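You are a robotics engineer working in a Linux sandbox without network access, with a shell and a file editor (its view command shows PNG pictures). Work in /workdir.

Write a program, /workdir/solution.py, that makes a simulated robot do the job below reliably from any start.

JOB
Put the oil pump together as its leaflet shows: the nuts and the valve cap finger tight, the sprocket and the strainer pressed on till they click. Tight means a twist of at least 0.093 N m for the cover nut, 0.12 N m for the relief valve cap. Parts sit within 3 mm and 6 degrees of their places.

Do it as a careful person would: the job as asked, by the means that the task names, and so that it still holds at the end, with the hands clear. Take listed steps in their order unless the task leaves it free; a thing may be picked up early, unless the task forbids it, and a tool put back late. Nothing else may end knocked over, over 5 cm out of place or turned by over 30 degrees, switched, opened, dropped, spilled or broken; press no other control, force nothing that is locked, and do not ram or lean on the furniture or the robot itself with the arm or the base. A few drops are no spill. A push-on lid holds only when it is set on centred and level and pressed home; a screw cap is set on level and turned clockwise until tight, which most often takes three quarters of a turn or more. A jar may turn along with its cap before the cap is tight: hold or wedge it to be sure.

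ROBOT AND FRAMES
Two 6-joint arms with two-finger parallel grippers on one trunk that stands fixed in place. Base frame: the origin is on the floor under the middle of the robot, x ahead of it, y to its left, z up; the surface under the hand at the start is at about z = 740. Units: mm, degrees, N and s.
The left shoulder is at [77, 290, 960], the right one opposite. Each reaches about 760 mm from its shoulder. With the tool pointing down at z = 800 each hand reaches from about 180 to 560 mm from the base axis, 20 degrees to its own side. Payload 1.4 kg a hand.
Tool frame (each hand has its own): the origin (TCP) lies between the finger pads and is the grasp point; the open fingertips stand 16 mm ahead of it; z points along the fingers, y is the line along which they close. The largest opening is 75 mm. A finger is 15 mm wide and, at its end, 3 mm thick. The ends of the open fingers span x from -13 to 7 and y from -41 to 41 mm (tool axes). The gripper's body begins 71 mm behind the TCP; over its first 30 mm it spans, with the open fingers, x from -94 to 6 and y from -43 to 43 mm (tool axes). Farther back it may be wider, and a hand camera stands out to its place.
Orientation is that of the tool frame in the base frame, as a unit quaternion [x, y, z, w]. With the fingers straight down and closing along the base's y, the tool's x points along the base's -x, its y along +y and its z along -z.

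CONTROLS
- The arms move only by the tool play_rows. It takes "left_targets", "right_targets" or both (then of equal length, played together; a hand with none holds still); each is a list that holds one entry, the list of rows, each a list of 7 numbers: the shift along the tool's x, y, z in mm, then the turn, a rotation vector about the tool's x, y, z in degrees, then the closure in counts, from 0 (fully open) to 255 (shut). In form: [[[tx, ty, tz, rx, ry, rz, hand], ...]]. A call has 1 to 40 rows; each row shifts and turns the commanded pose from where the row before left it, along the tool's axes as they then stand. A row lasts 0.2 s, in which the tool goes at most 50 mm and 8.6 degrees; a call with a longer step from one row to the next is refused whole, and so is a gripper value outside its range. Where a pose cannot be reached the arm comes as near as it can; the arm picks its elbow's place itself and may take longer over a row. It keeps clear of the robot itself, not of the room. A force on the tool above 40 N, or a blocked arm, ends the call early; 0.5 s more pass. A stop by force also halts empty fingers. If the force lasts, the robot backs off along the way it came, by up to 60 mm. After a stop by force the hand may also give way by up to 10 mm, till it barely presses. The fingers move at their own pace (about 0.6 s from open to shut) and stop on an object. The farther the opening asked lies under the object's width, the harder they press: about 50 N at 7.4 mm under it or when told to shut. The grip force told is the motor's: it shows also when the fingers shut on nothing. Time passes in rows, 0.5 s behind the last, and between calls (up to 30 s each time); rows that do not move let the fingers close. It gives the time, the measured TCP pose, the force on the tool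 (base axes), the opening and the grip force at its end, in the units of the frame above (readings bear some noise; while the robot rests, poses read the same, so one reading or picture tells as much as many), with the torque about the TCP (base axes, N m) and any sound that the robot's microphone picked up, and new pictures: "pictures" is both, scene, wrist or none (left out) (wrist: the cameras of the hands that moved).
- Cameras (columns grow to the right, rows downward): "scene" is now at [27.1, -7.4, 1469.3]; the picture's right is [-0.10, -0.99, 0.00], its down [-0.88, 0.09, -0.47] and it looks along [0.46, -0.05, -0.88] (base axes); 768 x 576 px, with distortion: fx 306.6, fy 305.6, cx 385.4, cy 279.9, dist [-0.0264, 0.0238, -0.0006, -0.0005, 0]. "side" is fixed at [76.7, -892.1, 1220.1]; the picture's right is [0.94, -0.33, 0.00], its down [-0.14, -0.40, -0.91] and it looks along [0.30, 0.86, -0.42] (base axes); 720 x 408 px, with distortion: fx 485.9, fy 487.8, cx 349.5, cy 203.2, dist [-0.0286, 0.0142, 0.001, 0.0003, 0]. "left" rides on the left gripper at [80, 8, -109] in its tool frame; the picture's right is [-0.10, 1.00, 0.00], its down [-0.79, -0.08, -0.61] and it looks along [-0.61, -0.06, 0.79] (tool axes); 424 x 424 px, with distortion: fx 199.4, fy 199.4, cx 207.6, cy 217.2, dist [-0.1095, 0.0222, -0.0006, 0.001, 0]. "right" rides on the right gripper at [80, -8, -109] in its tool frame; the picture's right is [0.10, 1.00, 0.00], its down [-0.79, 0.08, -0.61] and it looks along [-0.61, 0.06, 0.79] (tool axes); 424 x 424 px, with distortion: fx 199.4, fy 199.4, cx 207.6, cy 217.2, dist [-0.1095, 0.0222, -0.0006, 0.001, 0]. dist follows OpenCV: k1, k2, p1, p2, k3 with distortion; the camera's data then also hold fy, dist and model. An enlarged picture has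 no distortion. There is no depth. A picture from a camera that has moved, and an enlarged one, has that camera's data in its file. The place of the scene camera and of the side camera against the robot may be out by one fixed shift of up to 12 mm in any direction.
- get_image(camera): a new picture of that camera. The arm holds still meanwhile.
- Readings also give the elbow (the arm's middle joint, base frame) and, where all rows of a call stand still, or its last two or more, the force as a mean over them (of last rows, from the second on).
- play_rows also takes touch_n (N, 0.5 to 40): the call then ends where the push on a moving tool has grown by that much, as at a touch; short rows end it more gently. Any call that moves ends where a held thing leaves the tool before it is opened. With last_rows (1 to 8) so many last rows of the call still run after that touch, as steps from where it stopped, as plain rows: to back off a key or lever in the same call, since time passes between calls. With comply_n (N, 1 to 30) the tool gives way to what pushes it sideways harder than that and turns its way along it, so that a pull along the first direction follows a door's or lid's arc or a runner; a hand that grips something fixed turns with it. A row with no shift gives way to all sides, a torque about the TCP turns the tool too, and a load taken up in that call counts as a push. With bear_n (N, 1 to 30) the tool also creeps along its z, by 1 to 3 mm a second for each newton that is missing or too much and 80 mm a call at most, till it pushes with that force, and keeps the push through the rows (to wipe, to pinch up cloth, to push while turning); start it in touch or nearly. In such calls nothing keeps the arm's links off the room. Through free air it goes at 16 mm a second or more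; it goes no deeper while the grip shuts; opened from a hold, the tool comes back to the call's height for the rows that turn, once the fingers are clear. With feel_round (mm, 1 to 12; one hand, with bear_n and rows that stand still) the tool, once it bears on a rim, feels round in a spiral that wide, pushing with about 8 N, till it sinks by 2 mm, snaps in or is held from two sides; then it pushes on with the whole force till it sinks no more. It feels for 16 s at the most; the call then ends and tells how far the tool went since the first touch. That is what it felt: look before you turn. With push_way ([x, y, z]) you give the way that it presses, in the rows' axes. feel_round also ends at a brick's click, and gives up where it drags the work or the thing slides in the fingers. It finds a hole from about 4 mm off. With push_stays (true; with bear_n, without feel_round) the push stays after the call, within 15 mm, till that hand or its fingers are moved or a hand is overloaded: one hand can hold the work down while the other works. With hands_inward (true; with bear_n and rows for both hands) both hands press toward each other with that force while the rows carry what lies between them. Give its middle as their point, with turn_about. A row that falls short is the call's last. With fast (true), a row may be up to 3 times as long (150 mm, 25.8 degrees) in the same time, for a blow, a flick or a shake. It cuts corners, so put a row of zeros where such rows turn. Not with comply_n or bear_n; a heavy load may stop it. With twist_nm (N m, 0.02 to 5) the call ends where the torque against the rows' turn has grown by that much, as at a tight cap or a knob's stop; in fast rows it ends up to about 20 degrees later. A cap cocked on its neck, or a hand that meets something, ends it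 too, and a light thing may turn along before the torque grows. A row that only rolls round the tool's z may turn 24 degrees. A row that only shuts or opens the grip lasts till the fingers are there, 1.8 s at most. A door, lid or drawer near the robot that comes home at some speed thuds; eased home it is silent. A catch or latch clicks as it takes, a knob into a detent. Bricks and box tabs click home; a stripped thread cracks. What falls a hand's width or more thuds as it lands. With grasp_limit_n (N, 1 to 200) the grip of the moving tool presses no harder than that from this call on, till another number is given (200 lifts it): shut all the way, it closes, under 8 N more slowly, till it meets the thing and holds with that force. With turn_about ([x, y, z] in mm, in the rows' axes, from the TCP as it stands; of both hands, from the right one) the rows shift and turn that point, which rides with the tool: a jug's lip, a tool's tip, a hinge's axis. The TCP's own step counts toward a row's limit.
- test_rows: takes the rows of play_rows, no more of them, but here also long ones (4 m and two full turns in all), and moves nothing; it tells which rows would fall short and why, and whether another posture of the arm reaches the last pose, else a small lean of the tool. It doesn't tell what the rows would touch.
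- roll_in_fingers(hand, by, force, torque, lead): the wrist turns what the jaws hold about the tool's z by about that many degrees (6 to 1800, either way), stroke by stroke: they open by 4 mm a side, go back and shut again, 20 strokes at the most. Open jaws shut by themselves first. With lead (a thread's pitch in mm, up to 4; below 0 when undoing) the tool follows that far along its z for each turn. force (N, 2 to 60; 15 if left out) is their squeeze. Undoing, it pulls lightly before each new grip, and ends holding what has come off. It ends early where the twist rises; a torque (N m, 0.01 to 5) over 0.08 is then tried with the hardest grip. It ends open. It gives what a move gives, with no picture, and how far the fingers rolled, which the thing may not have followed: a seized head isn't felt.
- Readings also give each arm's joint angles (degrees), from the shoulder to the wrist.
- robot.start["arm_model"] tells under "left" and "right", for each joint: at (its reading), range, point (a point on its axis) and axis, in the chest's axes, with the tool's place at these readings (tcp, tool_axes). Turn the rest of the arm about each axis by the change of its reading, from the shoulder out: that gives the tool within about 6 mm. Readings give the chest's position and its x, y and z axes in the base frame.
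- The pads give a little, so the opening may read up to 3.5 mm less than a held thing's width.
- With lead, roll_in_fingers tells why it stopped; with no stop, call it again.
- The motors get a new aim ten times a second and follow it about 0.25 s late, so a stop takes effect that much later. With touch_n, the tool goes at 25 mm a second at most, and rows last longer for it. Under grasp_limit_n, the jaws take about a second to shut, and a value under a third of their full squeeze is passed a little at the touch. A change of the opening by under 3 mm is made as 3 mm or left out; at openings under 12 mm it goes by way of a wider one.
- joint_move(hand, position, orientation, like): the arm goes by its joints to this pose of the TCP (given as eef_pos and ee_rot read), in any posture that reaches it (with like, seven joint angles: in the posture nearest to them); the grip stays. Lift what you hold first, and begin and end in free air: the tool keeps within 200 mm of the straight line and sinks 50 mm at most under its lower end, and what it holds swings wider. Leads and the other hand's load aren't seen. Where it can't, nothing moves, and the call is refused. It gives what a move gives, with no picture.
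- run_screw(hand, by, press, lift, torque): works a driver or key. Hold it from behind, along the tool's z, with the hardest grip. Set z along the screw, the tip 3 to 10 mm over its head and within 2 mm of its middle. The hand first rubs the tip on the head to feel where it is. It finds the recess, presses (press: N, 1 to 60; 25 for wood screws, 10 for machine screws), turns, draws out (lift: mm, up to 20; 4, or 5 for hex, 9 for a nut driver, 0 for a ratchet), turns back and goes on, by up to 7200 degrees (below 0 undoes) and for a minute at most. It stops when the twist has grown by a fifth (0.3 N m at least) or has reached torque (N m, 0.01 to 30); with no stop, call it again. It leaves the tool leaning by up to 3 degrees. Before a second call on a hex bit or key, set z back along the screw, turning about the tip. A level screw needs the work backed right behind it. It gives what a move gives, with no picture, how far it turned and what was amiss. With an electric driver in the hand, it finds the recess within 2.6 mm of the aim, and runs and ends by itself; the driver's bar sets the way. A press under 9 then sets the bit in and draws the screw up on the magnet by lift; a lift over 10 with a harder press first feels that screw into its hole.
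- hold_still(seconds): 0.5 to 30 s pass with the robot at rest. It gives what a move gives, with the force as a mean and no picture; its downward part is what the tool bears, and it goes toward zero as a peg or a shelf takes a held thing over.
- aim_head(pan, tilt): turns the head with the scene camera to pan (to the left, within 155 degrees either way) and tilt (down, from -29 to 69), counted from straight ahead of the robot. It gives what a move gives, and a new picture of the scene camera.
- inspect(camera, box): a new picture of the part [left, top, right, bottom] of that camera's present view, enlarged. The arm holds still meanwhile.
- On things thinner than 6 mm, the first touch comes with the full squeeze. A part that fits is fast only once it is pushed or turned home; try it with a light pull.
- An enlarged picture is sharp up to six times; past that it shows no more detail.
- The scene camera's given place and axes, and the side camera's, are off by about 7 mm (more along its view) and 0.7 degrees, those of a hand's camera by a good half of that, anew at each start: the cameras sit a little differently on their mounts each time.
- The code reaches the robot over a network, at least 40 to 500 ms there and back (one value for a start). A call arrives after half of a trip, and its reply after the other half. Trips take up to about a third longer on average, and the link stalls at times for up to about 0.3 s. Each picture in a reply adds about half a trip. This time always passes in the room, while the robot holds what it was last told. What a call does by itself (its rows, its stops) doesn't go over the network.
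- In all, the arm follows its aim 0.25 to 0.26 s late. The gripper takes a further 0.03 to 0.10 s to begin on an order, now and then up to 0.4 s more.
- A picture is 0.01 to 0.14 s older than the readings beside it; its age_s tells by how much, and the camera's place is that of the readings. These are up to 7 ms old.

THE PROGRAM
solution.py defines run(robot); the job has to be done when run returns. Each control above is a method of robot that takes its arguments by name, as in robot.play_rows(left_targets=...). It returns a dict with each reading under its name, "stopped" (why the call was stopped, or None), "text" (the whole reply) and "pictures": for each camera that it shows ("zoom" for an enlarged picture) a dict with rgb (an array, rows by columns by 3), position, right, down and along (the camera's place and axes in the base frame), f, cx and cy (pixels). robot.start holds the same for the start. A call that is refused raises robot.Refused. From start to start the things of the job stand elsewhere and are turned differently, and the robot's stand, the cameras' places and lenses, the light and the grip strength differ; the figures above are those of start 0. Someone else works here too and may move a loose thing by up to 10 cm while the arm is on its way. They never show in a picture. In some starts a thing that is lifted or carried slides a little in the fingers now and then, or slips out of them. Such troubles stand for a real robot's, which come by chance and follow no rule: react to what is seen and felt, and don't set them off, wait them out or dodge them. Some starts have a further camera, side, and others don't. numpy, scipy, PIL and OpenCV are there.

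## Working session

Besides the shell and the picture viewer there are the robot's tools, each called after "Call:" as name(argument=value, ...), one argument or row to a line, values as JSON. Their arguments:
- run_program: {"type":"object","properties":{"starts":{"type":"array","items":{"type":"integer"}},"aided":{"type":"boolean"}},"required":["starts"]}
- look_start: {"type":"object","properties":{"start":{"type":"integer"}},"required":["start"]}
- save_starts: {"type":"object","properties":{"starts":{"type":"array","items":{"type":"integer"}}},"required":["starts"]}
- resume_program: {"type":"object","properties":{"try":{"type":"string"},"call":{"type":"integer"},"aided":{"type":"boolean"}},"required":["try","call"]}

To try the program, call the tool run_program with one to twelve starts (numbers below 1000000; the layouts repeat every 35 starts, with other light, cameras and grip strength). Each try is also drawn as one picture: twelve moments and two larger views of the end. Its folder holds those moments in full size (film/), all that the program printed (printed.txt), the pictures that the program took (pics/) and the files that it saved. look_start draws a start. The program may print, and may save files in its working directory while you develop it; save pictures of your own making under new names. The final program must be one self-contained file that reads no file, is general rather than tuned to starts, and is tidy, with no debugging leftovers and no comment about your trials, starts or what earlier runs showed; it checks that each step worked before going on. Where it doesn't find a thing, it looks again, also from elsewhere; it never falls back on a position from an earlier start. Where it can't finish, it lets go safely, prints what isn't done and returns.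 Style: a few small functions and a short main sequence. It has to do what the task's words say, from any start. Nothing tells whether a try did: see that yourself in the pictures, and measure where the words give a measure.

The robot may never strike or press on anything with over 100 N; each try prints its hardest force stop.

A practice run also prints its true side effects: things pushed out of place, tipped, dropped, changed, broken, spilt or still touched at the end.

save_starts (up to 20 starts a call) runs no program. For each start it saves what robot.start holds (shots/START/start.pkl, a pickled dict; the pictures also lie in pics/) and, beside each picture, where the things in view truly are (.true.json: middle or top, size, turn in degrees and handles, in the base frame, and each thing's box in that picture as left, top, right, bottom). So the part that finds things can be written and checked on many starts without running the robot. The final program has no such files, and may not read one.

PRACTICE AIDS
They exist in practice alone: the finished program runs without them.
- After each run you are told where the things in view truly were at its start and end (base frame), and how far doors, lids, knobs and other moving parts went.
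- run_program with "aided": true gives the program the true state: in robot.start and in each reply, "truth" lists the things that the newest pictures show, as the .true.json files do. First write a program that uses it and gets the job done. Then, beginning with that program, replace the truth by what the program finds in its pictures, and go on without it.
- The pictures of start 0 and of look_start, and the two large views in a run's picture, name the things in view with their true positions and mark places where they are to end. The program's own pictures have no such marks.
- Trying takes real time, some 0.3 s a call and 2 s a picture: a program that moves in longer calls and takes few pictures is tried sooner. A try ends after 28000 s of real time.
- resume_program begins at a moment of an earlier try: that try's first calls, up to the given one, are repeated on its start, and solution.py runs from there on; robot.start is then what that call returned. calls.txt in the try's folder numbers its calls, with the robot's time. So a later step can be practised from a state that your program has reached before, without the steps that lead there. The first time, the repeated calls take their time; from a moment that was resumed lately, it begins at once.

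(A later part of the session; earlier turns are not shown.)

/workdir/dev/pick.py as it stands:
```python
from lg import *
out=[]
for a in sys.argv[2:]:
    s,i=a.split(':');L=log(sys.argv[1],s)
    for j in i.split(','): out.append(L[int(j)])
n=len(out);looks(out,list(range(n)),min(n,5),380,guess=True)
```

```bash
cd /workdir; sed -n '/^def find_leaflet/,$p' src/55_find.py; cd dev; export OPENBLAS_NUM_THREADS=1; python3 pick.py 29 296:115,118,136,139 226:182
```

```text
def find_leaflet(view, area):
    """The leaflet, found by its white paper: it stands on the edge that faces the camera."""
    for pixels in patches(view.colours["white"] & area, 20000, 9)[:1]:
        corners = cv2.approxPolyDP(cv2.convexHull(np.float32(view.on_level(pixels, TABLE_Z)[:, :2])), 8, True)[:, 0]
        sides = np.roll(corners, -1, 0) - corners
        inward = sides[:, ::-1] * (-1, 1)
        k = np.argmax((inward * unit(corners + sides / 2 - view.eye[:2])).sum(1))
        near, far = sorted((corners[k], corners[k] + sides[k]), key=lambda corner: abs(corner[1]))
        middle = near + 210 * unit(far - near) + 97 * unit(inward[k])
        return [Thing(LEAFLET, frame((*middle, TABLE_Z), (0, 0, np.degrees(np.arctan2(inward[k, 1], inward[k, 0])))))]
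    return []


def find_car(table):
    """The car, which is parked along the table's left edge."""
    corners = cv2.approxPolyDP(cv2.convexHull(table), 12, True)[:, 0]
    sides = corners - np.roll(corners, -1, 0)
    ways = np.degrees(np.arctan2(sides[:, 1], sides[:, 0]))
    k = np.argmin(abs(wrap(ways + 20)) + 360 * (norm(sides, axis=1) < 150))
    return Thing(CAR, frame((*corners[k] - sides[k], TABLE_Z), (0, 0, ways[k])))


def unexplained(view, colour, things):
    """The pixels of a colour that none of the things accounts for.  The body is grey above its base."""
    solids = [(thing.kind.shape.prisms[thing.kind is BODY:], thing.pose) for thing in things
              if colour == ("grey" if thing.kind is BODY else thing.kind.colour)]
    return view.colours[colour] & ~view.covered(solids, 2.5 * view.scale(view.on_level(view.extent / 2, TABLE_Z)))


def likeness(view, kind, pose, mask):
    """How well a part at a pose fills a patch of the mask, and no more than that: 1 at best."""
    inside, rim, around = (view.covered([(kind.shape.prisms, pose)], margin * view.scale(pose[:3, 3])) for margin in (0, 1.5, 5))
    count = np.count_nonzero
    return count(mask & inside) / (count(inside) + 1) - count(mask & around & ~rim) / (count(around & ~rim) + 1)


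def supports(view, kind, pixel, things):
    """The heights of the broad tops, and of holes in them, on which a part that shows at a pixel may rest."""
    tops = [(thing.pose, prism) for thing in things for prism in thing.kind.shape.prisms
            if prism.top is not None and np.ptp(prism.outline, axis=0).min() > 60]
    return [T[2, 3] + prism.z1 - sunk for T, prism in tops for sunk in (0, 9)[:1 + (kind.grip[1] > 9)]
            if (abs(apply(inv(T), view.on_level(pixel, T[2, 3] + prism.z1 + 10))[:2]) < prism.outline.max(0) + 10).all()]


def recognise(view, kind, pixel, reach, others, mask, credit=-1):
    """How a part that shows in the mask, within reach mm of a pixel, most likely rests: (score, pose).
    Its edges count, and its colour for no less than the credit; past 0.7 it is there."""
    shape, part, found = kind.shape, view.crop(pixel, 1.3 * kind.shape.size + 2 * reach + 10), []
    tilts = [way * tilt for tilt in kind.tilts + kind.propped for way in ((1, -1) if tilt % 180 else (1,))]
    for tilt, height in product(tilts, [TABLE_Z] + supports(view, kind, pixel, others)):
        guesses = [frame(view.on_level(pixel, middle[2] + height) - middle) @ T
                   for T in kind.stances(tilt) for middle in [apply(T, shape.middle)]]
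        lean, perched = 3 if tilt % 180 else 0.1, height > TABLE_Z
        slack = (15, 15, 1 + 1.5 * perched, lean, lean, 15)
        edges, pose = part.locate(shape, guesses, reach, slack, keep=2)
        if lean > 1:
            middle = apply(pose, shape.middle)
            guesses = [turned_about(T, middle, (0, 0, yaw)) for T in kind.variants(pose, 3) for yaw in (0, -5, 5, -10, 10)]
            edges, pose = part.locate(shape, guesses, 4, slack, keep=2)
        colour = max(likeness(view, kind, pose, mask), credit)
        unlikely = 0.04 * perched + abs(tilt) / 2000 + 0.16 * (tilt == 180)
        found.append((edges + colour + 2 * min(edges - 0.25, colour - 0.2, 0) - unlikely, pose))
    return max(found, key=lambda found: found[0])


def find_parts(view, wanted, known, area):
    """Looks for the wanted kinds in an area of the view, the clearest first.  Returns the things found."""
    wanted, found, tried = list(wanted), [], {}
    while wanted:
        offers = []
        for colour in {kind.colour for kind in wanted}:
            mask = area & unexplained(view, colour, known + found)
            for pixels in patches(mask, 60):
                extent = 2 * cv2.minEnclosingCircle(cv2.convexHull(np.float32(view.on_level(pixels, TABLE_Z)[:, :2])))[1]
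                for kind in {kind for kind in wanted if kind.colour == colour and 0.35 < extent / kind.shape.size < 4}:
                    key, reach = (kind, len(pixels), *pixels[0]), 4 + kind.shape.size / 6 + abs(extent - kind.shape.size) / 2
                    if key not in tried:
                        tried[key] = recognise(view, kind, pixels.mean(0), reach, known, mask)
                    offers.append((*tried[key], kind))
        score, pose, kind = max(offers, key=lambda offer: offer[0], default=(0, None, None))
        if score < 0.65:
            break
        found.append(Thing(kind, pose))
        wanted.remove(kind)
    return found
```

```bash
cd /workdir; ls; wc -l src/*.py solution.py; ls dev | head -80
```

```text
dev
pics
runs
shots
solution.py
src
start0
    86 src/10_geom.py
   125 src/20_shapes.py
   106 src/25_parts.py
   209 src/30_view.py
   230 src/40_arm.py
   217 src/50_plan.py
   163 src/55_find.py
    82 src/60_calibrate.py
   586 src/70_skills.py
    54 src/90_main.py
  1943 solution.py
  3801 total
Gbody.pkl
ba0.py
base0.py
bl.py
build.py
cal1.pkl
cal1.py
cal10.py
cal2.py
cal3.pkl
cal3.py
cal4.py
cal5.pkl
cal5.py
cal6.py
cal7.pkl
cal7.py
cal8.pkl
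cal8.py
cal9.py
d_aid.py
d_collect.py
d_e1.py
d_e2.py
d_e3.py
d_fr.py
d_grip.py
d_log.py
d_run.py
drift.py
ds.py
ed.py
exs.py
fing.pkl
free.py
fric.py
geo2.py
geo3.py
geo_body.py
georef.py
lay.py
lb.py
lg.py
lib.py
mock.py
mont.py
mos.py
mounts.pkl
parts.pkl
pick.py
plot.py
raw1.py
s1.txt
s2.txt
says.py
showlog.py
stiff.py
study.py
study2.py
study3.py
study4.py
study5.py
sv1.py
sv2.py
t.py
thr.py
v.png
v1.png
vis0.py
why.py
```

```bash
cd /workdir; cat src/70_skills.py
```

```text
# ---------------------------------------------------------------- the bench

PARTS = (DRIVE, IDLER, COVER, NUT, NUT, NUT, PLUNGER, SPRING, CAP, SPROCKET, STRAINER)


class Bench:
    """The arms and what is known of the table and the things on it."""

    def __init__(self, robot):
        self.robot, self.arms = robot, [Arm(robot, "left"), Arm(robot, "right")]
        self.body, self.things, self.fixtures, self.table = None, [], [PLATFORM], None
        self.correction = np.eye(4)  # of the scene camera's given frame
        self.whim = 0  # how much chance has a say in the choice of grasps and viewpoints

    @property
    def fitted(self):
        return [thing for thing in self.things if thing.fitted]

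    def besides(self, thing):
        return [other for other in self.things if other is not thing]

    def relief(self, without=None):
        return Relief(self.fixtures + self.besides(without))

    def screens(self, thing):
        """The solids that may hide some of a thing."""
        return [EAVES] + [other.solid for other in self.besides(thing) if other.gap(thing) < 90]

    def park(self, *arms):
        for arm in arms:
            if abs(arm.q - arm.parking).max() > 3:
                travel(arm, arm.parking, self.relief())

    def move(self, arm, q):
        """Takes an arm to joint angles, once the other is out of its way."""
        self.park(*(other for other in self.arms if other is not arm))
        travel(arm, q, self.relief(arm.load))

    def hover(self, arm, tool, height):
        """Brings the tool over a pose, as near to that height above it as the arm reaches.
        Beside a taller thing it comes straight down from above that."""
        heights = np.r_[height:height + 80:5, height:height / 4:-3]
        tools = np.array([backed(tool, h) for h in heights])
        fit, room = leeway(arm.solve(tools)) > 0, self.relief(arm.load).headroom(tools, riders(arm))
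        if not fit.any():
            raise Trouble(f"the {arm.name} arm cannot reach that far")
        top = heights[fit][room[fit].clip(None, 0).argmax()]
        self.move(arm, arm.solve(backed(tool, top)))
        if top > height + 5:
            arm.approach([backed(tool, h) for h in np.linspace(top - 5, height, 2 + int((top - height) / 25))])

    def overlook(self, points, distance, screens=(), slant=0):
        """Brings a hand's camera above some points, slant mm aside, to where the screens hide few of them.
        Returns its arm."""
        relief, middle, offers = self.relief(), points.mean(0), []
        for arm in self.arms:
            postures, eyes = viewpoints(arm, middle, relief, (distance, distance + 150), 15)
            costs = abs(norm(eyes[:, :2], axis=1) - slant) + eyes[:, 2] / 3 + norm(postures - arm.q, axis=1) / 8
            order = np.argsort(costs)
            offers += [(costs[k] + 500 * blocked(screens, points, middle + eyes[k]).mean(), arm, postures[k])
                       for k in (*order[:3], *order[3:600:15])]
        if not offers:
            raise Trouble("no hand's camera can be brought to see that place")
        _, arm, q = min(offers, key=lambda offer: offer[0] + 20 * self.whim * RANDOM.random())
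        self.move(arm, q)
        if arm.closure:
            arm.open_to(OPEN)
        return arm


def place_body(bench, view, area):
    """Finds the body.  At first sight it also sets the scene camera right, for it stands level on the table."""
    pose = find_body(view, area, bench.body and bench.body.pose)
    level = frame((*pose[:2, 3], TABLE_Z), (0, 0, yaw_of(pose)))
    if bench.body is None:
        bench.body, bench.correction = Thing(BODY, level), level @ inv(pose)
        view.camera = bench.correction @ view.camera
    elif norm(twist(inv(bench.body.pose) @ level) * (1, 1, 1, 2, 2, 2)) > 3:
        shift = level @ inv(bench.body.pose)
        for thing in bench.body, *bench.fitted:
            thing.pose = shift @ thing.pose
        for arm in bench.arms:
            arm.calibrated = False


def survey(bench):
    """Finds the body and everything around it with the scene camera, with the arms turned aside."""
    bench.park(*bench.arms)
    for arm in bench.arms:
        arm.play(eased([arm.q, arm.parking * (2, 1, 1, 1, 1, 1)]))
    view = overview(bench.robot)
    bench.park(*bench.arms)
    view.camera = bench.correction @ view.camera
    outline, area = find_table(view)
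    area &= ~view.covered([PLATFORM.solid], 15)
    leaflets = find_leaflet(view, area)
    area &= ~view.covered([thing.solid for thing in leaflets])
    place_body(bench, view, area)
    bench.table = np.float32(view.on_level(outline, TABLE_Z)[:, :2])
    bench.fixtures = [PLATFORM, find_car(bench.table), *leaflets]
    known = [bench.body, *bench.fitted, *find_boards(view, area)]
    view.screens = [thing.solid for thing in (PLATFORM, *known)]
    wanted = list(PARTS)
    for thing in bench.fitted:
        wanted.remove(thing.kind)
    bench.things = known + find_parts(view, wanted, known, area)


def past_fingers(view, arm):
    return ~view.covered([(fingers(arm.width), arm.pose)], 8)


def examine(bench, thing):
    """Looks closely at how a part rests, and at what stands next to it.  Returns whether it is there."""
    kind, others = thing.kind, bench.besides(thing)
    for slant in 0, 90:
        arm = bench.overlook(thing.points[::20], 170 + kind.shape.size / 2, bench.screens(thing), slant)
        view = arm.look(thing.middle, kind.shape.size + 80, bench.screens(thing))
        mask = past_fingers(view, arm) & unexplained(view, kind.colour, others)
        score, pose = recognise(view, kind, view.pixels(thing.middle), 20, others, mask, 0.2)
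        if score > 0.7:
            break
    else:
        return False
    thing.pose = pose
    for other in others:
        if other is not bench.body and not other.fitted and norm(other.middle - thing.middle) < 200:
            view.screens[1:] = bench.screens(other)
            score, pose = view.locate(other.kind.shape, [other.pose], 6, (3, 3, 0.01, 0.01, 0.01, 1), keep=1)
            other.pose = pose if score > 0.4 else other.pose
    return True


def hideouts(bench):
    """Where to look for a part: behind and at the known things first, then all over the table,
    whose near side may have been hidden by the robot."""
    big = [thing.middle[:2] for thing in bench.things if thing.kind.grip is None]
    leaning = [thing.middle[:2] for thing in bench.things if thing.kind.propped and tilt_of(thing.pose) > 10]
    grid = [np.array((x, y)) for x, y in product(range(70, 800, 160), range(-800, 801, 160))
            if max(cv2.pointPolygonTest(bench.table, (x + 240 * hidden, y), True) for hidden in (0, abs(y) > 450)) > -60]
    return [np.array([*p, TABLE_Z]) for p in [p + 50 * unit(p) for p in big] + leaning + sorted(grid, key=norm)]


def search(bench, kind):
    """Looks for a part with the hands' cameras."""
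    for point in hideouts(bench):
        with suppress(Trouble):
            arm = bench.overlook(point[None], 220)
            view = arm.look(point, 280, [thing.solid for thing in bench.things + bench.fixtures])
            for thing in find_parts(view, [kind], bench.things, past_fingers(view, arm)):
                bench.things.append(thing)
                if examine(bench, thing):
                    return thing
                bench.things.remove(thing)
    raise Trouble(f"the {kind.name} is not found")


# ---------------------------------------------------------------- handling

def end_on(view, T, shape):
    """Whether a long shape is seen along its axis, which hides how it leans."""
    return shape.size > 60 and abs(unit(view.eye - apply(T, shape.middle)) @ T[:3, 2]) > 0.955


def spot(bench, arm, thing):
    """Corrects a resting thing's pose to where the hand's camera sees it from here."""
    shape = thing.kind.shape
    view = arm.look(thing.middle, shape.size + 20, bench.screens(thing))
    upright = abs(thing.pose[2, 2]) > 0.998
    fixed = not upright and end_on(view, thing.pose, shape)
    lean = 0.2 if upright or fixed else 3
    slack, shown = (15, 15, 1, lean, lean, 0.2 if fixed else 15), view.shows(shape, thing.pose)
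    score, pose = view.locate(shape, thing.kind.variants(thing.pose), 10 if shown > 0.6 else 4, slack)
    if score > 0.28 and shown > 0.3:
        thing.pose = pose
    elif shown > 0.6:
        raise Trouble(f"the {thing.kind.name} is not where it was")


def regard(bench, arm):
    """Looks at the thing in the hand and corrects how it is held."""
    thing = arm.load
    shape, thing.pose = thing.kind.shape, arm.pose @ thing.held
    view = arm.look(thing.middle, shape.size + 16, bench.screens(thing))
    lean = 0.1 if end_on(view, thing.pose, shape) else 3
    slack, axes = (3, 1, 1, min(lean, 1), lean, lean), arm.pose[:3, :3]
    score, pose = view.locate(shape, view.depths(thing.pose, 4, 3), 6, slack, axes, level=False)
    if score < 0.45:
        slid = [turned_about(T, apply(arm.pose, PINCH), angle * axes[:, 1])
                for T in view.depths(thing.pose, 8, 5) for angle in (0, -7, 7, -15, 15)]
        second = view.locate(shape, slid, 12, slack, axes, level=False)
        score, pose = second if second[0] > score + 0.05 else (score, pose)
    clear = view.shows(shape, thing.pose) > 0.45
    if arm.width < 4 or clear and score < 0.24:
        raise Trouble(f"the {thing.kind.name} is not seen in the hand")
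    if clear:
        thing.pose, thing.held = pose, inv(arm.pose) @ pose


def nearest_grasp(thing, grip, tool):
    """The tool's pose, of all that hold a thing at a grip, which comes nearest to a given one."""
    tools = thing.pose @ grasps(thing, grip, 3).reshape(-1, 4, 4)
    return tools[np.argmax((tools[:, :3, :3] * tool[:3, :3]).sum((1, 2)))]


def clasp(arm, thing, grip):
    """Shuts the jaws on a thing, which centres it and lays it flat against the pads."""
    x, z, width = grip
    arm.open_to(0, grasp_limit_n=thing.kind.squeeze)
    if abs(arm.width - width) > 5:
        raise Trouble(f"the fingers missed the {thing.kind.name}")
    held = inv(arm.pose) @ thing.pose
    point, axis = apply(held, (x, 0, z)), held[:3, 2]
    held = frame((0, -point[1], 0)) @ turned_about(held, point, np.degrees(np.cross(axis, unit(axis * (1, 0, 1)))))
    arm.load, thing.held = thing, held @ spin(2, askew(thing.kind, inv(held)))


def release(arm):
    """Lets go of the held thing where it is."""
    arm.load.pose, arm.load = arm.pose @ arm.load.held, None
    arm.ease()
    arm.open_to(arm.width + 2 * GAP + 1)


def close_in(arm, tool, heights):
    """Lowers the open jaws to a grasp."""
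    arm.approach([backed(tool, height) for height in heights])
    for _ in range(4):
        miss = apply(arm.pose, PINCH) - apply(tool, PINCH)
        if norm(miss) < 2.2 or arm.stopped:
            break
        arm.slide(frame(0.35 * miss) @ tool)
    if norm(apply(arm.pose, PINCH) - apply(tool, PINCH)) > 5:
        raise Trouble(f"something is in the way of the {arm.name} hand")


def take(bench, transfer):
    """Picks a thing up and lifts it clear of what is around it."""
    arm, thing, tool = transfer.arm, transfer.thing, transfer.thing.pose @ transfer.grasp
    arm.open_to(transfer.grip[2] + 2 * GAP)
    bench.hover(arm, tool, HOVER)
    spot(bench, arm, thing)
    close_in(arm, nearest_grasp(thing, transfer.grip, tool), (18, 8, 0))
    clasp(arm, thing, transfer.grip)
    thing.origin, relief = thing.pose, bench.relief(thing)
    arm.rise(HOVER - min(relief.above(relief.fine, thing.pose, thing.kind.shape.points), 0))
    regard(bench, arm)


def feed(arm, goal, mouth=np.inf):
    """Lowers the held thing to a pose, or till it rests on something.  Above the height
    mouth it is steered over that pose.  Returns by how much it misses the pose."""
    held, rests = arm.load.held, 0
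    for _ in range(24):
        pose = arm.pose @ held
        miss, steered, resting = (pose - goal)[:3, 3], pose[2, 3] > mouth - 3, arm.lag > 7
        rests += resting
        if arm.stopped or rests > 4 or (miss[2] < 1 or resting) and not (steered and norm(miss[:2]) > 0.7):
            break
        step = 0 if resting else np.clip(miss[2], 0, 6 if steered else 10)
        arm.slide(raised(raised(goal, miss[2]) if steered else pose, -step) @ inv(held), 3, held[:3, 3])
    return (arm.pose @ held - goal)[:3, 3]


def set_down(bench, arm, goal):
    """Puts the held thing down at a pose."""
    tool = goal @ inv(arm.load.held)
    bench.hover(arm, tool, HOVER)
    arm.approach([raised(tool, 15), raised(tool, 7)])
    feed(arm, raised(goal, -8), -np.inf)
    thing = arm.load
    release(arm)
    arm.slide(backed(arm.pose, HOVER))
    thing.pose = goal


def drag(bench, thing):
    """Draws a squat thing nearer, with a fingertip that bears on its top."""
    arm = min(bench.arms, key=lambda arm: norm((thing.pose - arm.foot)[:2, 3]))
    (tool, way), expected = pull(arm, thing, bench.relief(thing)), thing.middle
    arm.open_to(0)
    bench.hover(arm, raised(tool, 20), 15)
    spot(bench, arm, thing)
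    tool = frame(thing.middle - expected) @ tool
    arm.approach([raised(tool, height) for height in (20, 10, 3, -4, -4)])
    arm.approach([frame(u * way) @ raised(tool, -2) for u in (0.2, 0.4, 0.6, 0.8, 1)])
    thing.pose = frame(way) @ thing.pose
    arm.ease()
    arm.rise(HOVER)


# ---------------------------------------------------------------- assembling

TWIST = 0.2


@dataclass(eq=False)
class Place:
    """Where on the body a part goes.  The heights are those of the part's foot: where it first comes
    near anything, where it goes in, as far as the hand takes it, and home.  It fits every period degrees
    from yaw (0: anyhow).  It is screwed home if it has a thread's lead, and pressed home if it clicks."""
    kind: Kind
    x: float
    y: float
    clear: float
    mouth: float
    release: float
    home: float
    period: float = 0
    yaw: float = 0
    lead: float = 0
    clicks: bool = False
    part: Thing = None
    fast: bool = False

    def at(self, z, yaw=0):
        return frame((self.x, self.y, z), (0, 0, self.yaw + yaw))


def fetch(bench, thing, place):
    """Picks a part up, by way of a better spot if need be, and holds it over its place.  Returns the arm."""
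    goals = np.array([bench.body.pose @ place.at(place.release, yaw) for yaw in np.arange(0, 360, place.period or 10)])
    rise = max(place.clear, DECK_Z) + 20 - place.release
    for _ in range(5):
        if not examine(bench, thing):
            raise Trouble(f"the {thing.kind.name} is not where it was")
        squat = thing.kind in (IDLER, COVER, NUT, SPROCKET) and tilt_of(thing.pose) < 5
        if squat and all(too_far(arm, thing, bench.relief(thing)) for arm in bench.arms):
            drag(bench, thing)
            continue
        transfer, final = plan(bench, thing, goals, place.period > 0, rise, (0, -40, -80) if place.lead else (0,))
        take(bench, transfer)
        arm, held = transfer.arm, transfer.thing.held
        goal = matched(transfer.goal, transfer.goal @ transfer.grasp @ held, place.period * final)
        if final:
            bench.hover(arm, goal @ inv(held), rise)
            return arm
        set_down(bench, arm, goal)
    raise Trouble(f"the {thing.kind.name} could not be brought to its place")


def sight_body(bench, arm, place):
    """The body's pose as the hand's camera sees it from here."""
    screens = [other.solid for other in bench.things if other.fitted or other is arm.load]
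    view = arm.look(apply(bench.body.pose, (0.8 * place.x, place.y, DECK_Z)), 190, screens)
    if view.shows(BODY.shape, bench.body.pose) < 0.08:
        return bench.body.pose
    for slack in 2, 5:
        score, pose = view.locate(BODY.shape, [bench.body.pose], 3 * slack, np.repeat((slack, slack / 10), 3), level=False)
        if score > 0.3:
            return pose
    raise Trouble("the pump body is not seen")


def aim(bench, arm, place):
    """The pose, as the hand's camera sees it from here, in which the held part stands on the body's level 0."""
    regard(bench, arm)
    return matched(sight_body(bench, arm, place) @ place.at(0), arm.load.pose, place.period)


def start_thread(bench, arm):
    """Gives the held part its first turn, while it rests on its thread; a shorter one if the arm has to stretch."""
    axis, angles = (arm.pose @ arm.load.held)[:3, 3], np.arange(10, 181, 10)
    tools = np.array([turned_about(arm.pose, axis, (0, 0, -angle)) for angle in angles])
    q, relief = arm.solve(tools), bench.relief(arm.load)
    free = (leeway(q) > 2) & ((q[:, 2] > STRETCHED) | (angles <= 70)) & (relief.above(relief.coarse, tools, PALM) > 0)
    if free[0]:
        arm.swing(axis, -angles[np.cumprod(free).sum() - 1], 2, twist_nm=TWIST)


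def astray(bench, arm, place):
    """Whether the held part is seen off its thread.  Otherwise it may have caught and must not be pulled."""
    arm.ease()
    with suppress(Trouble):
        miss = (raised(aim(bench, arm, place), place.release) - arm.load.pose)[:3, 3]
        return norm(miss[:2]) > 4.5 or abs(miss[2]) > 7
    return False


def insert(bench, arm, place):
    """Lets the held part down into its place as far as it goes with a light push."""
    thing, relief = arm.load, bench.relief(arm.load)
    for _ in range(4):
        for heights in (14, 9), (4,):
            base = aim(bench, arm, place)
            arm.approach([raised(base, place.clear + height) @ inv(thing.held) for height in heights], thing.held[:3, 3])
        lowest = 2 - relief.above(relief.fine, base @ inv(thing.held), finger_points(round(arm.width + 2)))
        depth = max(place.release, lowest)
        over = 6 * (lowest < place.release - 2 and (place.home == place.release or place.lead > 0))
        goal = raised(base, depth - over)
        miss = feed(arm, goal, base[2, 3] + place.mouth)
        status(bench, arm, f'fed {miss} over {over}')
        for radius in 3, 5:
            if miss[2] - over > 2.5:
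                arm.wiggle(radius, radius * 1.5 * (place.period > 0))
                miss = feed(arm, goal)
                status(bench, arm, f'wiggled {miss}')
        down = miss[2] - over <= 2.5 and depth < place.mouth and norm(miss[:2]) < (1.5 if place.lead else 8)
        if down and place.lead:
            start_thread(bench, arm)
            miss = (arm.pose @ thing.held - goal)[:3, 3]
            status(bench, arm, f'started {miss}')
            down = miss[2] - over <= 3 and norm(miss[:2]) < 4 or not astray(bench, arm, place)
        if down:
            return
        arm.ease()
        arm.slide(matched(raised(base, place.clear + 20), arm.pose @ thing.held, place.period) @ inv(thing.held))
        if place.lead:
            arm.swing(base[:3, 3], wrap(yaw_of(thing.pose) - yaw_of(arm.pose @ thing.held) - 90) + 90)
    raise Trouble(f"the {thing.kind.name} does not go into its place")


def press(arm, place):
    """Presses the held part straight down, ever harder.  Returns whether it clicked."""
    tool, arm.clicked, sunk = arm.pose, False, 0
    point = apply(arm.load.held, (0, 0, place.kind.grip[1]))
    for force in range(4, 33, 4):
        arm.push(raised(tool, -sunk), point, force)
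        status(B[0], arm, f'push {force}')
        sunk = apply(tool, point)[2] - apply(arm.pose, point)[2]
        if arm.clicked or arm.stopped or sunk > place.release - place.home + 4 + 0.35 * force:
            break
    return arm.clicked


def put_in(bench, thing, place):
    """Brings a loose part to its place and leaves it there.  Returns the arm."""
    arm = fetch(bench, thing, place)
    try:
        insert(bench, arm, place)
        thing.fitted = True
        place.fast = place.clicks and tilt_of(arm.pose) > 148 and press(arm, place)
        release(arm)
    finally:
        if thing.fitted or arm.width < 4:
            place.part, thing.fitted = thing, True
            thing.pose = matched(bench.body.pose @ place.at(place.home), thing.pose)
    arm.rise(HOVER)
    return arm


def settle(bench, arm, place):
    """Looks how the part sits in its place.  Returns how far it is above home, or None if it is not seen."""
    thing, body = place.part, sight_body(bench, arm, place)
    shape, yaw = thing.kind.shape, yaw_of(inv(body @ place.at(0)) @ thing.pose)
    top = max(place.release, min(place.mouth, place.home + 25)) + 2
    guesses = [T for z in np.arange(place.home, top, 3) for T in thing.kind.variants(body @ place.at(z, yaw), 3)]
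    middle = apply(body @ place.at((place.home + top) / 2), shape.middle)
    view = arm.look(middle, shape.size + 10 + top - place.home, bench.screens(thing))
    score, pose = view.locate(shape, guesses, 1.5, (0.3, 0.3, 3, 1, 1, 8), level=False)
    if score < 0.38 or view.shows(shape, pose) < 0.15:
        return None
    thing.pose = bench.body.pose @ inv(body) @ pose
    return (inv(body) @ pose)[2, 3] - place.home


def in_bore(bench, place):
    """Whether the part's colour shows down in the valve's bore."""
    mouth = bench.body.pose @ place.at(VALVE_Z)
    view = bench.overlook(mouth[None, :3, 3], 170).look(mouth[:3, 3], 150)
    bore = view.covered([([Prism(0, 0.1, disc(11))], mouth)])
    return view.colours[place.kind.colour][bore].mean() > 0.05


def seated(bench, arm, place):
    """How far the part is above home, seen by an arm that is there, or else from above.
    If it is not in its place after all, it counts as loose again."""
    thing = place.part
    if place.kind in (PLUNGER, SPRING):
        high = 0 if in_bore(bench, place) or in_bore(bench, place) else None
    else:
        high = arm and settle(bench, arm, place)
        for slant in 70, 110:
            if high is None:
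                high = settle(bench, bench.overlook(thing.points[::20], 190, bench.screens(thing), slant), place)
    if high is None:
        place.part, place.fast, thing.fitted = None, False, False
        raise Trouble(f"the {thing.kind.name} is not seen in its place")
    return high


def station(bench, place, lengths):
    """The arm, and its grasp on the part at home, that suit best for turning the part to that
    grasp through one of the lengths, in degrees.  Returns these three."""
    home, step = Thing(place.kind, bench.body.pose @ place.at(place.home)), 10
    tools = home.pose @ spin(2, np.arange(0, 360, step))[:, None] @ grasps(home, place.kind.grip)[0]
    relief, best = bench.relief(place.part), (np.inf,)
    for arm in bench.arms:
        efforts = effort(arm, tools, place.kind.grip[2], relief)
        for length in lengths:
            costs = np.max([np.roll(efforts, -k, 0) for k in range(length // step + 1)], 0) + 400 / max(length, 60)
            if costs.min() < best[0]:
                best = costs.min(), arm, tools[np.unravel_index(costs.argmin(), costs.shape)], length
    if best[0] == np.inf:
        raise Trouble(f"no way was found to reach the {place.kind.name} in its place")
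    return best[1:]


def heading(tool):
    """The direction on the table, in degrees, along which the jaws close."""
    return np.degrees(np.arctan2(tool[1, 1], tool[0, 1]))


def tighten(bench, place, high):
    """Screws a part down, stroke by stroke, till it twice resists the twist at its seat."""
    arm, last, length = station(bench, place, (60, 120, 180))
    thing, axis, tight = place.part, (bench.body.pose @ place.at(0))[:3, 3], 0
    opening = thing.kind.grip[2] + 2 * GAP + 2
    arm.open_to(opening)
    for stroke in range(int(2 * 360 * (place.mouth - place.home) / place.lead / length)):
        angle = (yaw_of(thing.pose) + 90 - heading(last) - 8) % 60 + 8 + (length - 60) * (not tight)
        start = raised(turned_about(last, axis, (0, 0, angle)), high)
        if stroke:
            arm.swing(axis, angle - (heading(arm.pose) - heading(last) + 60) % 360 + 60)
        else:
            bench.hover(arm, start, HOVER)
        close_in(arm, start, (0,) if stroke else (16, 6, 0))
        clasp(arm, thing, thing.kind.grip)
        before = heading(arm.pose)
        arm.swing(axis, -angle, 4 * (place.home + high > place.release - 1), twist_nm=TWIST)
        stopped, turned = arm.stopped, (before - heading(arm.pose) + 20) % 360 - 20
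        status(bench, arm, f'stroke {turned:.0f} of {angle:.0f}')
        thing.pose, arm.load = turned_about(thing.pose, axis, (0, 0, heading(arm.pose) - 90 - yaw_of(thing.pose))), None
        arm.open_to(opening)
        seen = settle(bench, arm, place) if stopped or stroke % 2 else None
        high = high - place.lead * turned / 360 if seen is None else seen
        tight = tight + 1 if "torque" in str(stopped) and high < 1.5 else 0
        if tight == 2:
            break
    arm.rise(HOVER)
    return tight == 2


def press_again(bench, place, high):
    """Takes a new hold of a part that has not clicked and presses it.  Returns whether it clicked."""
    arm, tool, _ = station(bench, place, (0,))
    arm.open_to(place.kind.grip[2] + 2 * GAP)
    bench.hover(arm, raised(tool, high), HOVER)
    close_in(arm, raised(tool, high), (16, 6, 0))
    clasp(arm, place.part, place.kind.grip)
    clicked = press(arm, place)
    release(arm)
    arm.rise(HOVER)
    return clicked


def choose(bench, place):
    """A loose part for a place: the nearest of its kind.  After trouble, only those seen from close by count."""
    if place.kind is IDLER:
        drive = next(thing for thing in bench.things if thing.kind is DRIVE)
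        place.yaw = 22.5 - yaw_of(inv(bench.body.pose) @ drive.pose)
    loose = [thing for thing in bench.things if thing.kind is place.kind and not thing.fitted]
    if bench.whim:
        phantoms = [thing for thing in loose if not examine(bench, thing)]
        bench.things, loose = ([thing for thing in things if thing not in phantoms] for things in (bench.things, loose))
    return min(loose or [search(bench, place.kind)], key=lambda thing: norm(thing.middle - bench.body.middle))


def mount(bench, place):
    """Puts a part in its place, unless one is there, and makes sure that it is home."""
    arm = None if place.part else put_in(bench, choose(bench, place), place)
    high = seated(bench, arm, place)
    if place.lead:
        place.fast = tighten(bench, place, high)
    elif place.clicks:
        place.fast = place.fast or press_again(bench, place, high)
    else:
        place.fast = high < 2.5
    if not place.fast:
        raise Trouble(f"the {place.kind.name} is not home")


def leaflet():
    """The places, in the order in which they are filled."""
    return [Place(DRIVE, DRIVE_X, 0, 41.3, FLOOR_Z, 16.2, 16.2),
            Place(IDLER, IDLER_X, 0, 51.3, 51.3, 40, FLOOR_Z, period=45),
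            Place(COVER, 0, 0, 99.5, 66.5, 52, 52, period=360),
            *(Place(NUT, *stud, STUD_Z, STUD_Z, 67, 60.5, lead=1.25) for stud in STUDS),
            Place(PLUNGER, VALVE_X, 0, VALVE_Z, VALVE_Z, 62, 16),
            Place(SPRING, VALVE_X, 0, 71, 71, 58, 38),
            Place(CAP, VALVE_X, 0, VALVE_Z, VALVE_Z, 70.5, 66, lead=1.5),
            Place(SPROCKET, DRIVE_X, 0, 99.5, 99.5, 89, 83.3, clicks=True),
            Place(STRAINER, SOCKET_X, 0, SOCKET_Z, SOCKET_Z, 39, 32, clicks=True)]
```

View /workdir/dev/v.png

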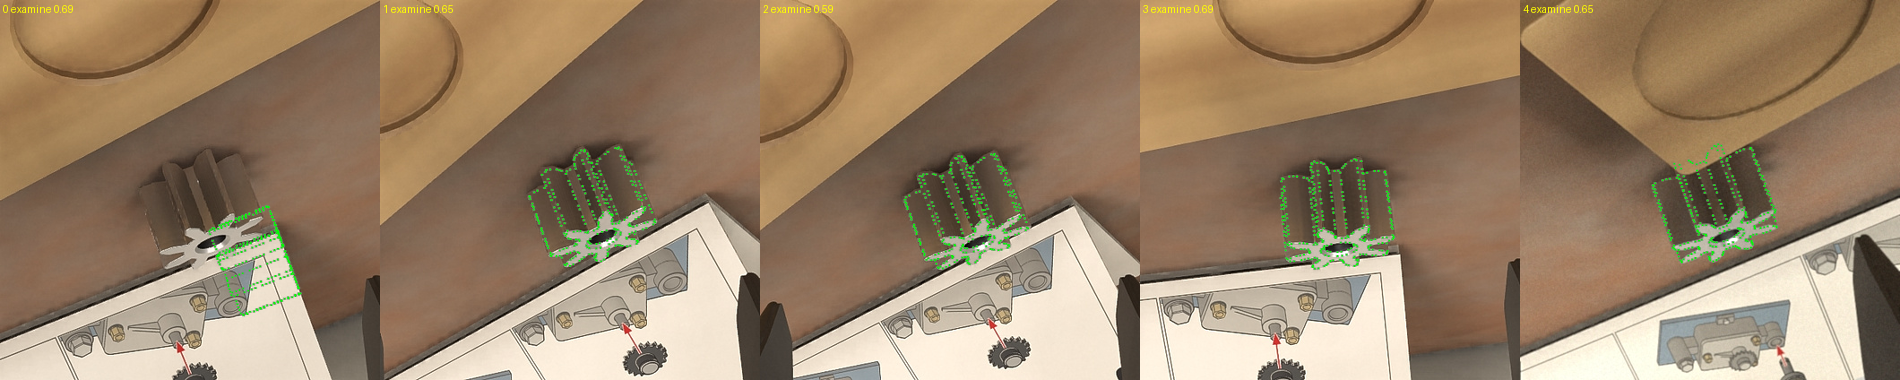

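```bash
cd /workdir; cat src/10_geom.py src/20_shapes.py src/25_parts.py
```

```text
"""Puts the oil pump together in the order of its leaflet.

Every part is found by fitting the edges of its model to camera pictures.  The arms are
calibrated on the pump body first; each grasp and each insertion is then aligned by the
hand's own camera, and checked afterwards.  Units: mm, degrees, N.  Poses are 4x4 frames.
"""
from contextlib import suppress
from dataclasses import dataclass
from functools import cache, cached_property
from itertools import product

import cv2
import numpy as np
from numpy.linalg import inv, norm
from scipy.optimize import least_squares
from scipy.spatial.transform import Rotation

TABLE_Z = 740.0
UP = np.array([0.0, 0.0, 1.0])
RANDOM = np.random.default_rng(0)


class Trouble(Exception):
    """A step did not work out; the message says which and how."""


# ---------------------------------------------------------------- frames

def frame(p=(0, 0, 0), turn=(0, 0, 0)):
    """A frame from a place and a rotation vector or matrix."""
    T = np.eye(4)
    T[:3, 3] = p
    T[:3, :3] = turn if np.ndim(turn) == 2 else cv2.Rodrigues(np.radians(np.array(turn, float)))[0]
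    return T


def spin(axis, angle):
    """Frames that turn about axis 0, 1 or 2; angle may be an array."""
    a = np.radians(angle)
    T = np.tile(np.eye(4), np.shape(a) + (1, 1))
    i, j = (axis + 1) % 3, (axis + 2) % 3
    T[..., i, i] = T[..., j, j] = np.cos(a)
    T[..., j, i] = np.sin(a)
    T[..., i, j] = -np.sin(a)
    return T


def apply(T, points):
    return np.asarray(points, float) @ T[:3, :3].T + T[:3, 3]


def twist(T):
    """The shift and the rotation vector of a frame, as six numbers."""
    return np.r_[T[:3, 3], Rotation.from_matrix(T[:3, :3]).as_rotvec(degrees=True)]


def raised(T, height):
    return frame((0, 0, height)) @ T


def turned_about(T, point, turn):
    return frame(point, turn) @ frame(-np.asarray(point)) @ T


def yaw_of(T):
    return np.degrees(np.arctan2(T[1, 0], T[0, 0]))


def tilt_of(T):
    return np.degrees(np.arccos(np.clip(T[2, 2], -1, 1)))


def wrap(angle, period=360):
    return (angle + period / 2) % period - period / 2


def matched(goal, T, period=0):
    """The goal, turned about its z to come nearest to a frame; by whole periods, if it has one."""
    yaw = yaw_of(inv(goal) @ T)
    return goal @ spin(2, yaw - wrap(yaw, period) if period else yaw)


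def unit(v):
    return v / norm(v, axis=-1, keepdims=True)


# ---------------------------------------------------------------- shapes

def disc(r, x=0, y=0, n=24):
    a = np.arange(n) * 2 * np.pi / n
    return np.c_[x + r * np.cos(a), y + r * np.sin(a)]


def hexagon(across):
    return disc(across / np.sqrt(3), n=6)


def box(x0, x1, y0, y1):
    return np.array([(x1, y1), (x0, y1), (x0, y0), (x1, y0)], float)


def oblong(length, width, r, n=6):
    centres = box(r - length / 2, length / 2 - r, r - width / 2, width / 2 - r)
    quarters = [np.radians(np.linspace(0, 90, n) + 90 * k) for k in range(4)]
    return np.vstack([c + r * np.c_[np.cos(a), np.sin(a)] for c, a in zip(centres, quarters)])


def toothed(count, flank):
    """A wheel's outline; flank lists (radius, half width) from a tooth's root to its tip."""
    tooth = np.array([(r, -w) for r, w in flank] + flank[::-1])
    return np.vstack([tooth @ spin(2, 360 * k / count)[:2, :2].T for k in range(count)])


@dataclass
class Prism:
    """An outline with holes between two heights.  top, foot and mouth give the chamfers
    at the outline's ends and the holes' upper ends; None leaves that edge out."""
    z0: float
    z1: float
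    outline: np.ndarray
    top: float = 0
    foot: float = 0
    holes: tuple = ()
    mouth: float = 0

    def __post_init__(self):
        loops = [self.outline] + [hole[::-1] for hole in self.holes]
        self.loops = [loop[norm(loop - np.roll(loop, 1, 0), axis=1) > 0.05] for loop in loops]
        self.corners = np.array([(*p, z) for p in self.outline for z in (self.z0, self.z1)])
        self.sides = np.vstack([np.c_[loop, np.roll(loop, -1, 0) - loop] for loop in self.loops])

    def blocks(self, points, eye):
        """Which of the points this prism hides from the eye."""
        ray = eye - points
        ends = (np.array([[self.z0 + 0.05], [self.z1 - 0.05]]) - points[:, 2]) / (ray[:, 2] + 1e-9)
        near, far = np.maximum(ends.min(0), 0), np.minimum(ends.max(0), 1)
        k = np.flatnonzero(near < far)
        x, y, dx, dy = self.sides.T
        x, y, rx, ry = x - points[k, :1], y - points[k, 1:2], ray[k, :1], ray[k, 1:2]
        det = rx * dy - ry * dx + 1e-12
        along_side, along_ray = (x * ry - y * rx) / det, (x * dy - y * dx) / det
        crossed = (along_side >= 0) & (along_side < 1)
        before = (crossed & (along_ray < near[k, None])).sum(1)
        hidden = np.zeros(len(points), bool)
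        hidden[k] = (before % 2 == 1) | ((crossed & (along_ray < far[k, None])).sum(1) > before)
        return hidden

    def edges(self):
        """Yields start, end, the step off the solid, both faces' normals, and whether the edge is smooth."""
        for k, loop in enumerate(self.loops):
            top, foot = (self.mouth, None if self.foot is None else 0) if k else (self.top, self.foot)
            loop = np.c_[loop, np.zeros(len(loop))]
            normal = np.cross(unit(np.roll(loop, -1, 0) - loop), UP)
            before = np.roll(normal, 1, 0)
            bend = (normal * before).sum(1)
            mitre = (normal + before) / (1 + bend[:, None])
            for z, chamfer, way in ((self.z1, top, UP), (self.z0, foot, -UP)):
                if chamfer is not None:
                    ring = loop - mitre * chamfer + z * UP
                    for a, b, n in zip(ring, np.roll(ring, -1, 0), normal):
                        yield a, b, n * (chamfer + 0.1), way, n + way * (chamfer > 0), False
                if chamfer:
                    ring = loop + z * UP - way * chamfer
                    for a, b, n in zip(ring, np.roll(ring, -1, 0), normal):
                        yield a, b, n * 0.1 + way * chamfer, n, n + way, False
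            for p, m, n0, n1, smooth in zip(loop, mitre, before, normal, bend > 0.6):
                yield p + (self.z0 + (foot or 0)) * UP, p + (self.z1 - (top or 0)) * UP, m * 0.1, n0, n1, smooth


def blocked(solids, points, eye):
    """Which points are hidden from the eye by the solids, each given as (prisms, frame)."""
    hidden = np.zeros(len(points), bool)
    for prisms, T in solids:
        local, origin = apply(inv(T), points), apply(inv(T), eye)
        for prism in prisms:
            hidden |= prism.blocks(local, origin)
    return hidden


class Shape:
    """Prisms and loose wires, with points spread along their edges."""

    def __init__(self, prisms=(), wires=(), step=1.5):
        self.prisms = list(prisms)
        edges = [edge for prism in prisms for edge in prism.edges()]
        edges += [(a, b, *np.zeros((3, 3)), False) for wire in wires for a, b in zip(wire, wire[1:])]
        start, end, off, *faces, smooth = (np.array(column) for column in zip(*edges))
        counts = np.maximum(1, np.round(norm(end - start, axis=1) / step)).astype(int)
        edge = np.repeat(np.arange(len(edges)), counts)
        part = np.concatenate([(np.arange(n) + 0.5) / n for n in counts])
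        self.points = start[edge] + part[:, None] * (end - start)[edge]
        self.tangents, self.off, self.smooth = unit(end - start)[edge], off[edge], smooth[edge]
        self.faces = np.array(faces)[:, edge]
        self.middle = (self.points.min(0) + self.points.max(0)) / 2
        self.size = 2 * norm(self.points - self.middle, axis=1).max()

    def lowest(self, T):
        return apply(T, self.points)[:, 2].min()

    def seen(self, T, eye, most=None):
        """Indices of the edge points that show from the eye when the shape stands at T."""
        eye = apply(inv(T), eye)
        facing = ((eye - self.points) * self.faces).sum(2)
        k = np.flatnonzero((facing.max(0) >= 0) & ~(self.smooth & (facing.min(0) > 0)))
        if most and len(k) > most:
            k = k[np.linspace(0, len(k) - 1, most).astype(int)]
        for prism in self.prisms:
            k = k[~prism.blocks(self.points[k] + self.off[k], eye)]
        return k


# ---------------------------------------------------------------- the pump and its parts

STUDS = ((47, 0), (-46, 30), (-46, -30))
DRIVE_X, IDLER_X, VALVE_X, SOCKET_X = -16, 16, 94, -92
FLOOR_Z, DECK_Z, STUD_Z, VALVE_Z, SOCKET_Z = 26.3, 51.0, 68.2, 72.0, 52.0
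CASING = oblong(116, 84, 10)
TEETH = toothed(8, [(10.35, 2.2), (15.8, 2.6), (19.65, 0.9)])


@dataclass(eq=False)
class Kind:
    """A kind of thing.  Its shape repeats every period degrees about z (0: round).  The fingers
    close on grip = (x, z, width), at multiples of flats degrees (0: anywhere), with squeeze N;
    spare grips only serve to shift it while it lies.  It rests at one of the tilts, or propped."""
    name: str
    shape: Shape
    period: float = 360
    grip: tuple = None
    flats: float = 0
    squeeze: float = 200
    colour: str = "grey"
    tilts: tuple = (0,)
    propped: tuple = ()
    spare: tuple = ()

    def variants(self, T, count=6):
        """The frame, turned about its z in steps that cover the shape's period."""
        return list(T @ spin(2, np.arange(count) * self.period / count)) if 0 < self.period < 180 else [T]

    def stances(self, tilt):
        """Its frames when it rests at a tilt on level 0, facing all ways within half a turn."""
        if tilt % 180 == 0:
            T = raised(spin(1, tilt), self.shape.prisms[-1].z1 * (tilt != 0))
            return self.variants(T) if self.period < 180 else list(spin(2, np.arange(0, 360, 15)) @ T)
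        T = max(self.variants(spin(1, tilt), 4), key=self.shape.lowest)
        return list(spin(2, np.arange(0, 180, 15)) @ raised(T, -self.shape.lowest(T)))


BODY = Kind("pump body", Shape([
    Prism(0, 11.2, box(-124.85, 124.85, -59.85, 59.85), foot=None),
    Prism(11.2, FLOOR_Z, CASING, top=None),
    Prism(FLOOR_Z, DECK_Z, CASING, foot=None, holes=[oblong(73, 41, 20.5, 9)]),
    Prism(FLOOR_Z, 51.3, disc(4.7, IDLER_X, n=16), top=0.8),
    Prism(11.2, VALVE_Z, disc(16.9, VALVE_X, n=32), holes=[disc(8.2, VALVE_X)], mouth=1.55),
    Prism(11.2, SOCKET_Z, disc(16.9, SOCKET_X, n=32), holes=[disc(9.2, SOCKET_X)], mouth=1.55),
    *(Prism(DECK_Z, STUD_Z, disc(3.9, *stud, n=16), top=0.8, foot=None) for stud in STUDS)], step=2), colour="blue")
DRIVE = Kind("drive gear", Shape([
    Prism(0, 10, disc(6), top=None, foot=1.3), Prism(10, 34.8, TEETH),
    Prism(34.8, 83.2, disc(6), top=1.5)]), 45, (0, 65, 12), tilts=(0, 90, 108), spare=((0, 42, 12), (0, 15, 38.5)))
IDLER = Kind("idler gear", Shape([
    Prism(0, 25, TEETH, holes=[disc(5.4)], mouth=1.15)]), 45, (0, 13, 38.5), 22.5, tilts=(0, 90))
COVER = Kind("cover", Shape([
    Prism(1.7, 7.9, CASING, holes=[disc(4.75, *stud) for stud in STUDS]),
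    Prism(7.9, 30, disc(13.95, DRIVE_X), holes=[disc(6.5, DRIVE_X)])], step=2), 360, (DRIVE_X, 19, 27.6))
NUT = Kind("nut", Shape([
    Prism(0.2, 1.8, disc(8.85), top=0.4),
    Prism(1.8, 12.8, hexagon(13), holes=[disc(4.3)])], step=0.8), 60, (0, 4.5, 13), 60, colour="brass", tilts=(0, 97, 180))
PLUNGER = Kind("plunger", Shape([
    Prism(0, 22, disc(8), top=0.55, foot=2)], step=0.8), 0, (0, 12.5, 16), colour="brass", tilts=(0, 90, 180))
SPRING = Kind("spring", Shape([
    Prism(1, 27, disc(7), holes=[disc(4.9)])], step=1), 0, (0, 16, 14), squeeze=15, colour="red", tilts=(0, 90))
CAP = Kind("valve cap", Shape([
    Prism(0, 6.5, disc(7.8), top=None, foot=1), Prism(6.5, 8.55, disc(13.6)),
    Prism(8.55, 19.5, hexagon(22)[::-1, ::-1], top=1.05)], step=1), 60, (0, 11.5, 22.5), 60, tilts=(0, 46, 104, 180))
SPROCKET = Kind("sprocket", Shape([
    Prism(0.2, 5.1, toothed(18, [(22.65, 2.9), (27, 0.78)])),
    Prism(5.1, 19.8, disc(12), top=1.95)]), 20, (0, 8, 24), tilts=(0, 135, 180), propped=(22, 36))
STRAINER = Kind("strainer", Shape([
    Prism(0, 7.2, disc(9), foot=1.1), Prism(7.2, 11, disc(9), foot=None),
    Prism(11, 50, disc(9), foot=None), Prism(55.8, 68.2, disc(24.2, n=36), top=1.45)]), 0, (0, 56, 48),
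    tilts=(0, 74, 180), spare=((0, 30, 18), (0, 18, 18)))
GEAR_BOARD = Kind("gear board", Shape([Prism(0, 18, oblong(224, 80, 3, 3))], step=4), 180, colour="wood")
VALVE_BOARD = Kind("valve board", Shape([Prism(0, 24, oblong(230, 64, 3, 3))], step=4), 180, colour="wood")
LEAFLET = Kind("leaflet", Shape([Prism(0, 13.25 * k, box(9.65 * (k - 11), 97, -212, 212)) for k in range(1, 21)], step=99))
CAR = Kind("car", Shape([Prism(0, z, box(-1500, x, y, 900)) for x, y, z in (
    (260, -5, 130), (260, 20, 230), (260, 55, 290), (80, 110, 760))], step=999))


@dataclass(eq=False)
class Thing:
    kind: Kind
    pose: np.ndarray
    fitted: bool = False
    held: np.ndarray = None
    origin: np.ndarray = None

    @property
    def middle(self):
        return apply(self.pose, self.kind.shape.middle)

    @property
    def solid(self):
        return self.kind.shape.prisms, self.pose

    @property
    def points(self):
        return apply(self.pose, self.kind.shape.points)

    def gap(self, other):
        return norm(other.middle - self.middle) - (other.kind.shape.size + self.kind.shape.size) / 2


PLATFORM = Thing(Kind("platform", Shape([Prism(0, 852, box(-100, 166, -452, 452))], step=200)), np.eye(4))
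EAVES = [Prism(835, 860, box(-100, 192, -474, 474))], np.eye(4)  # how far the platform may get into a view
```

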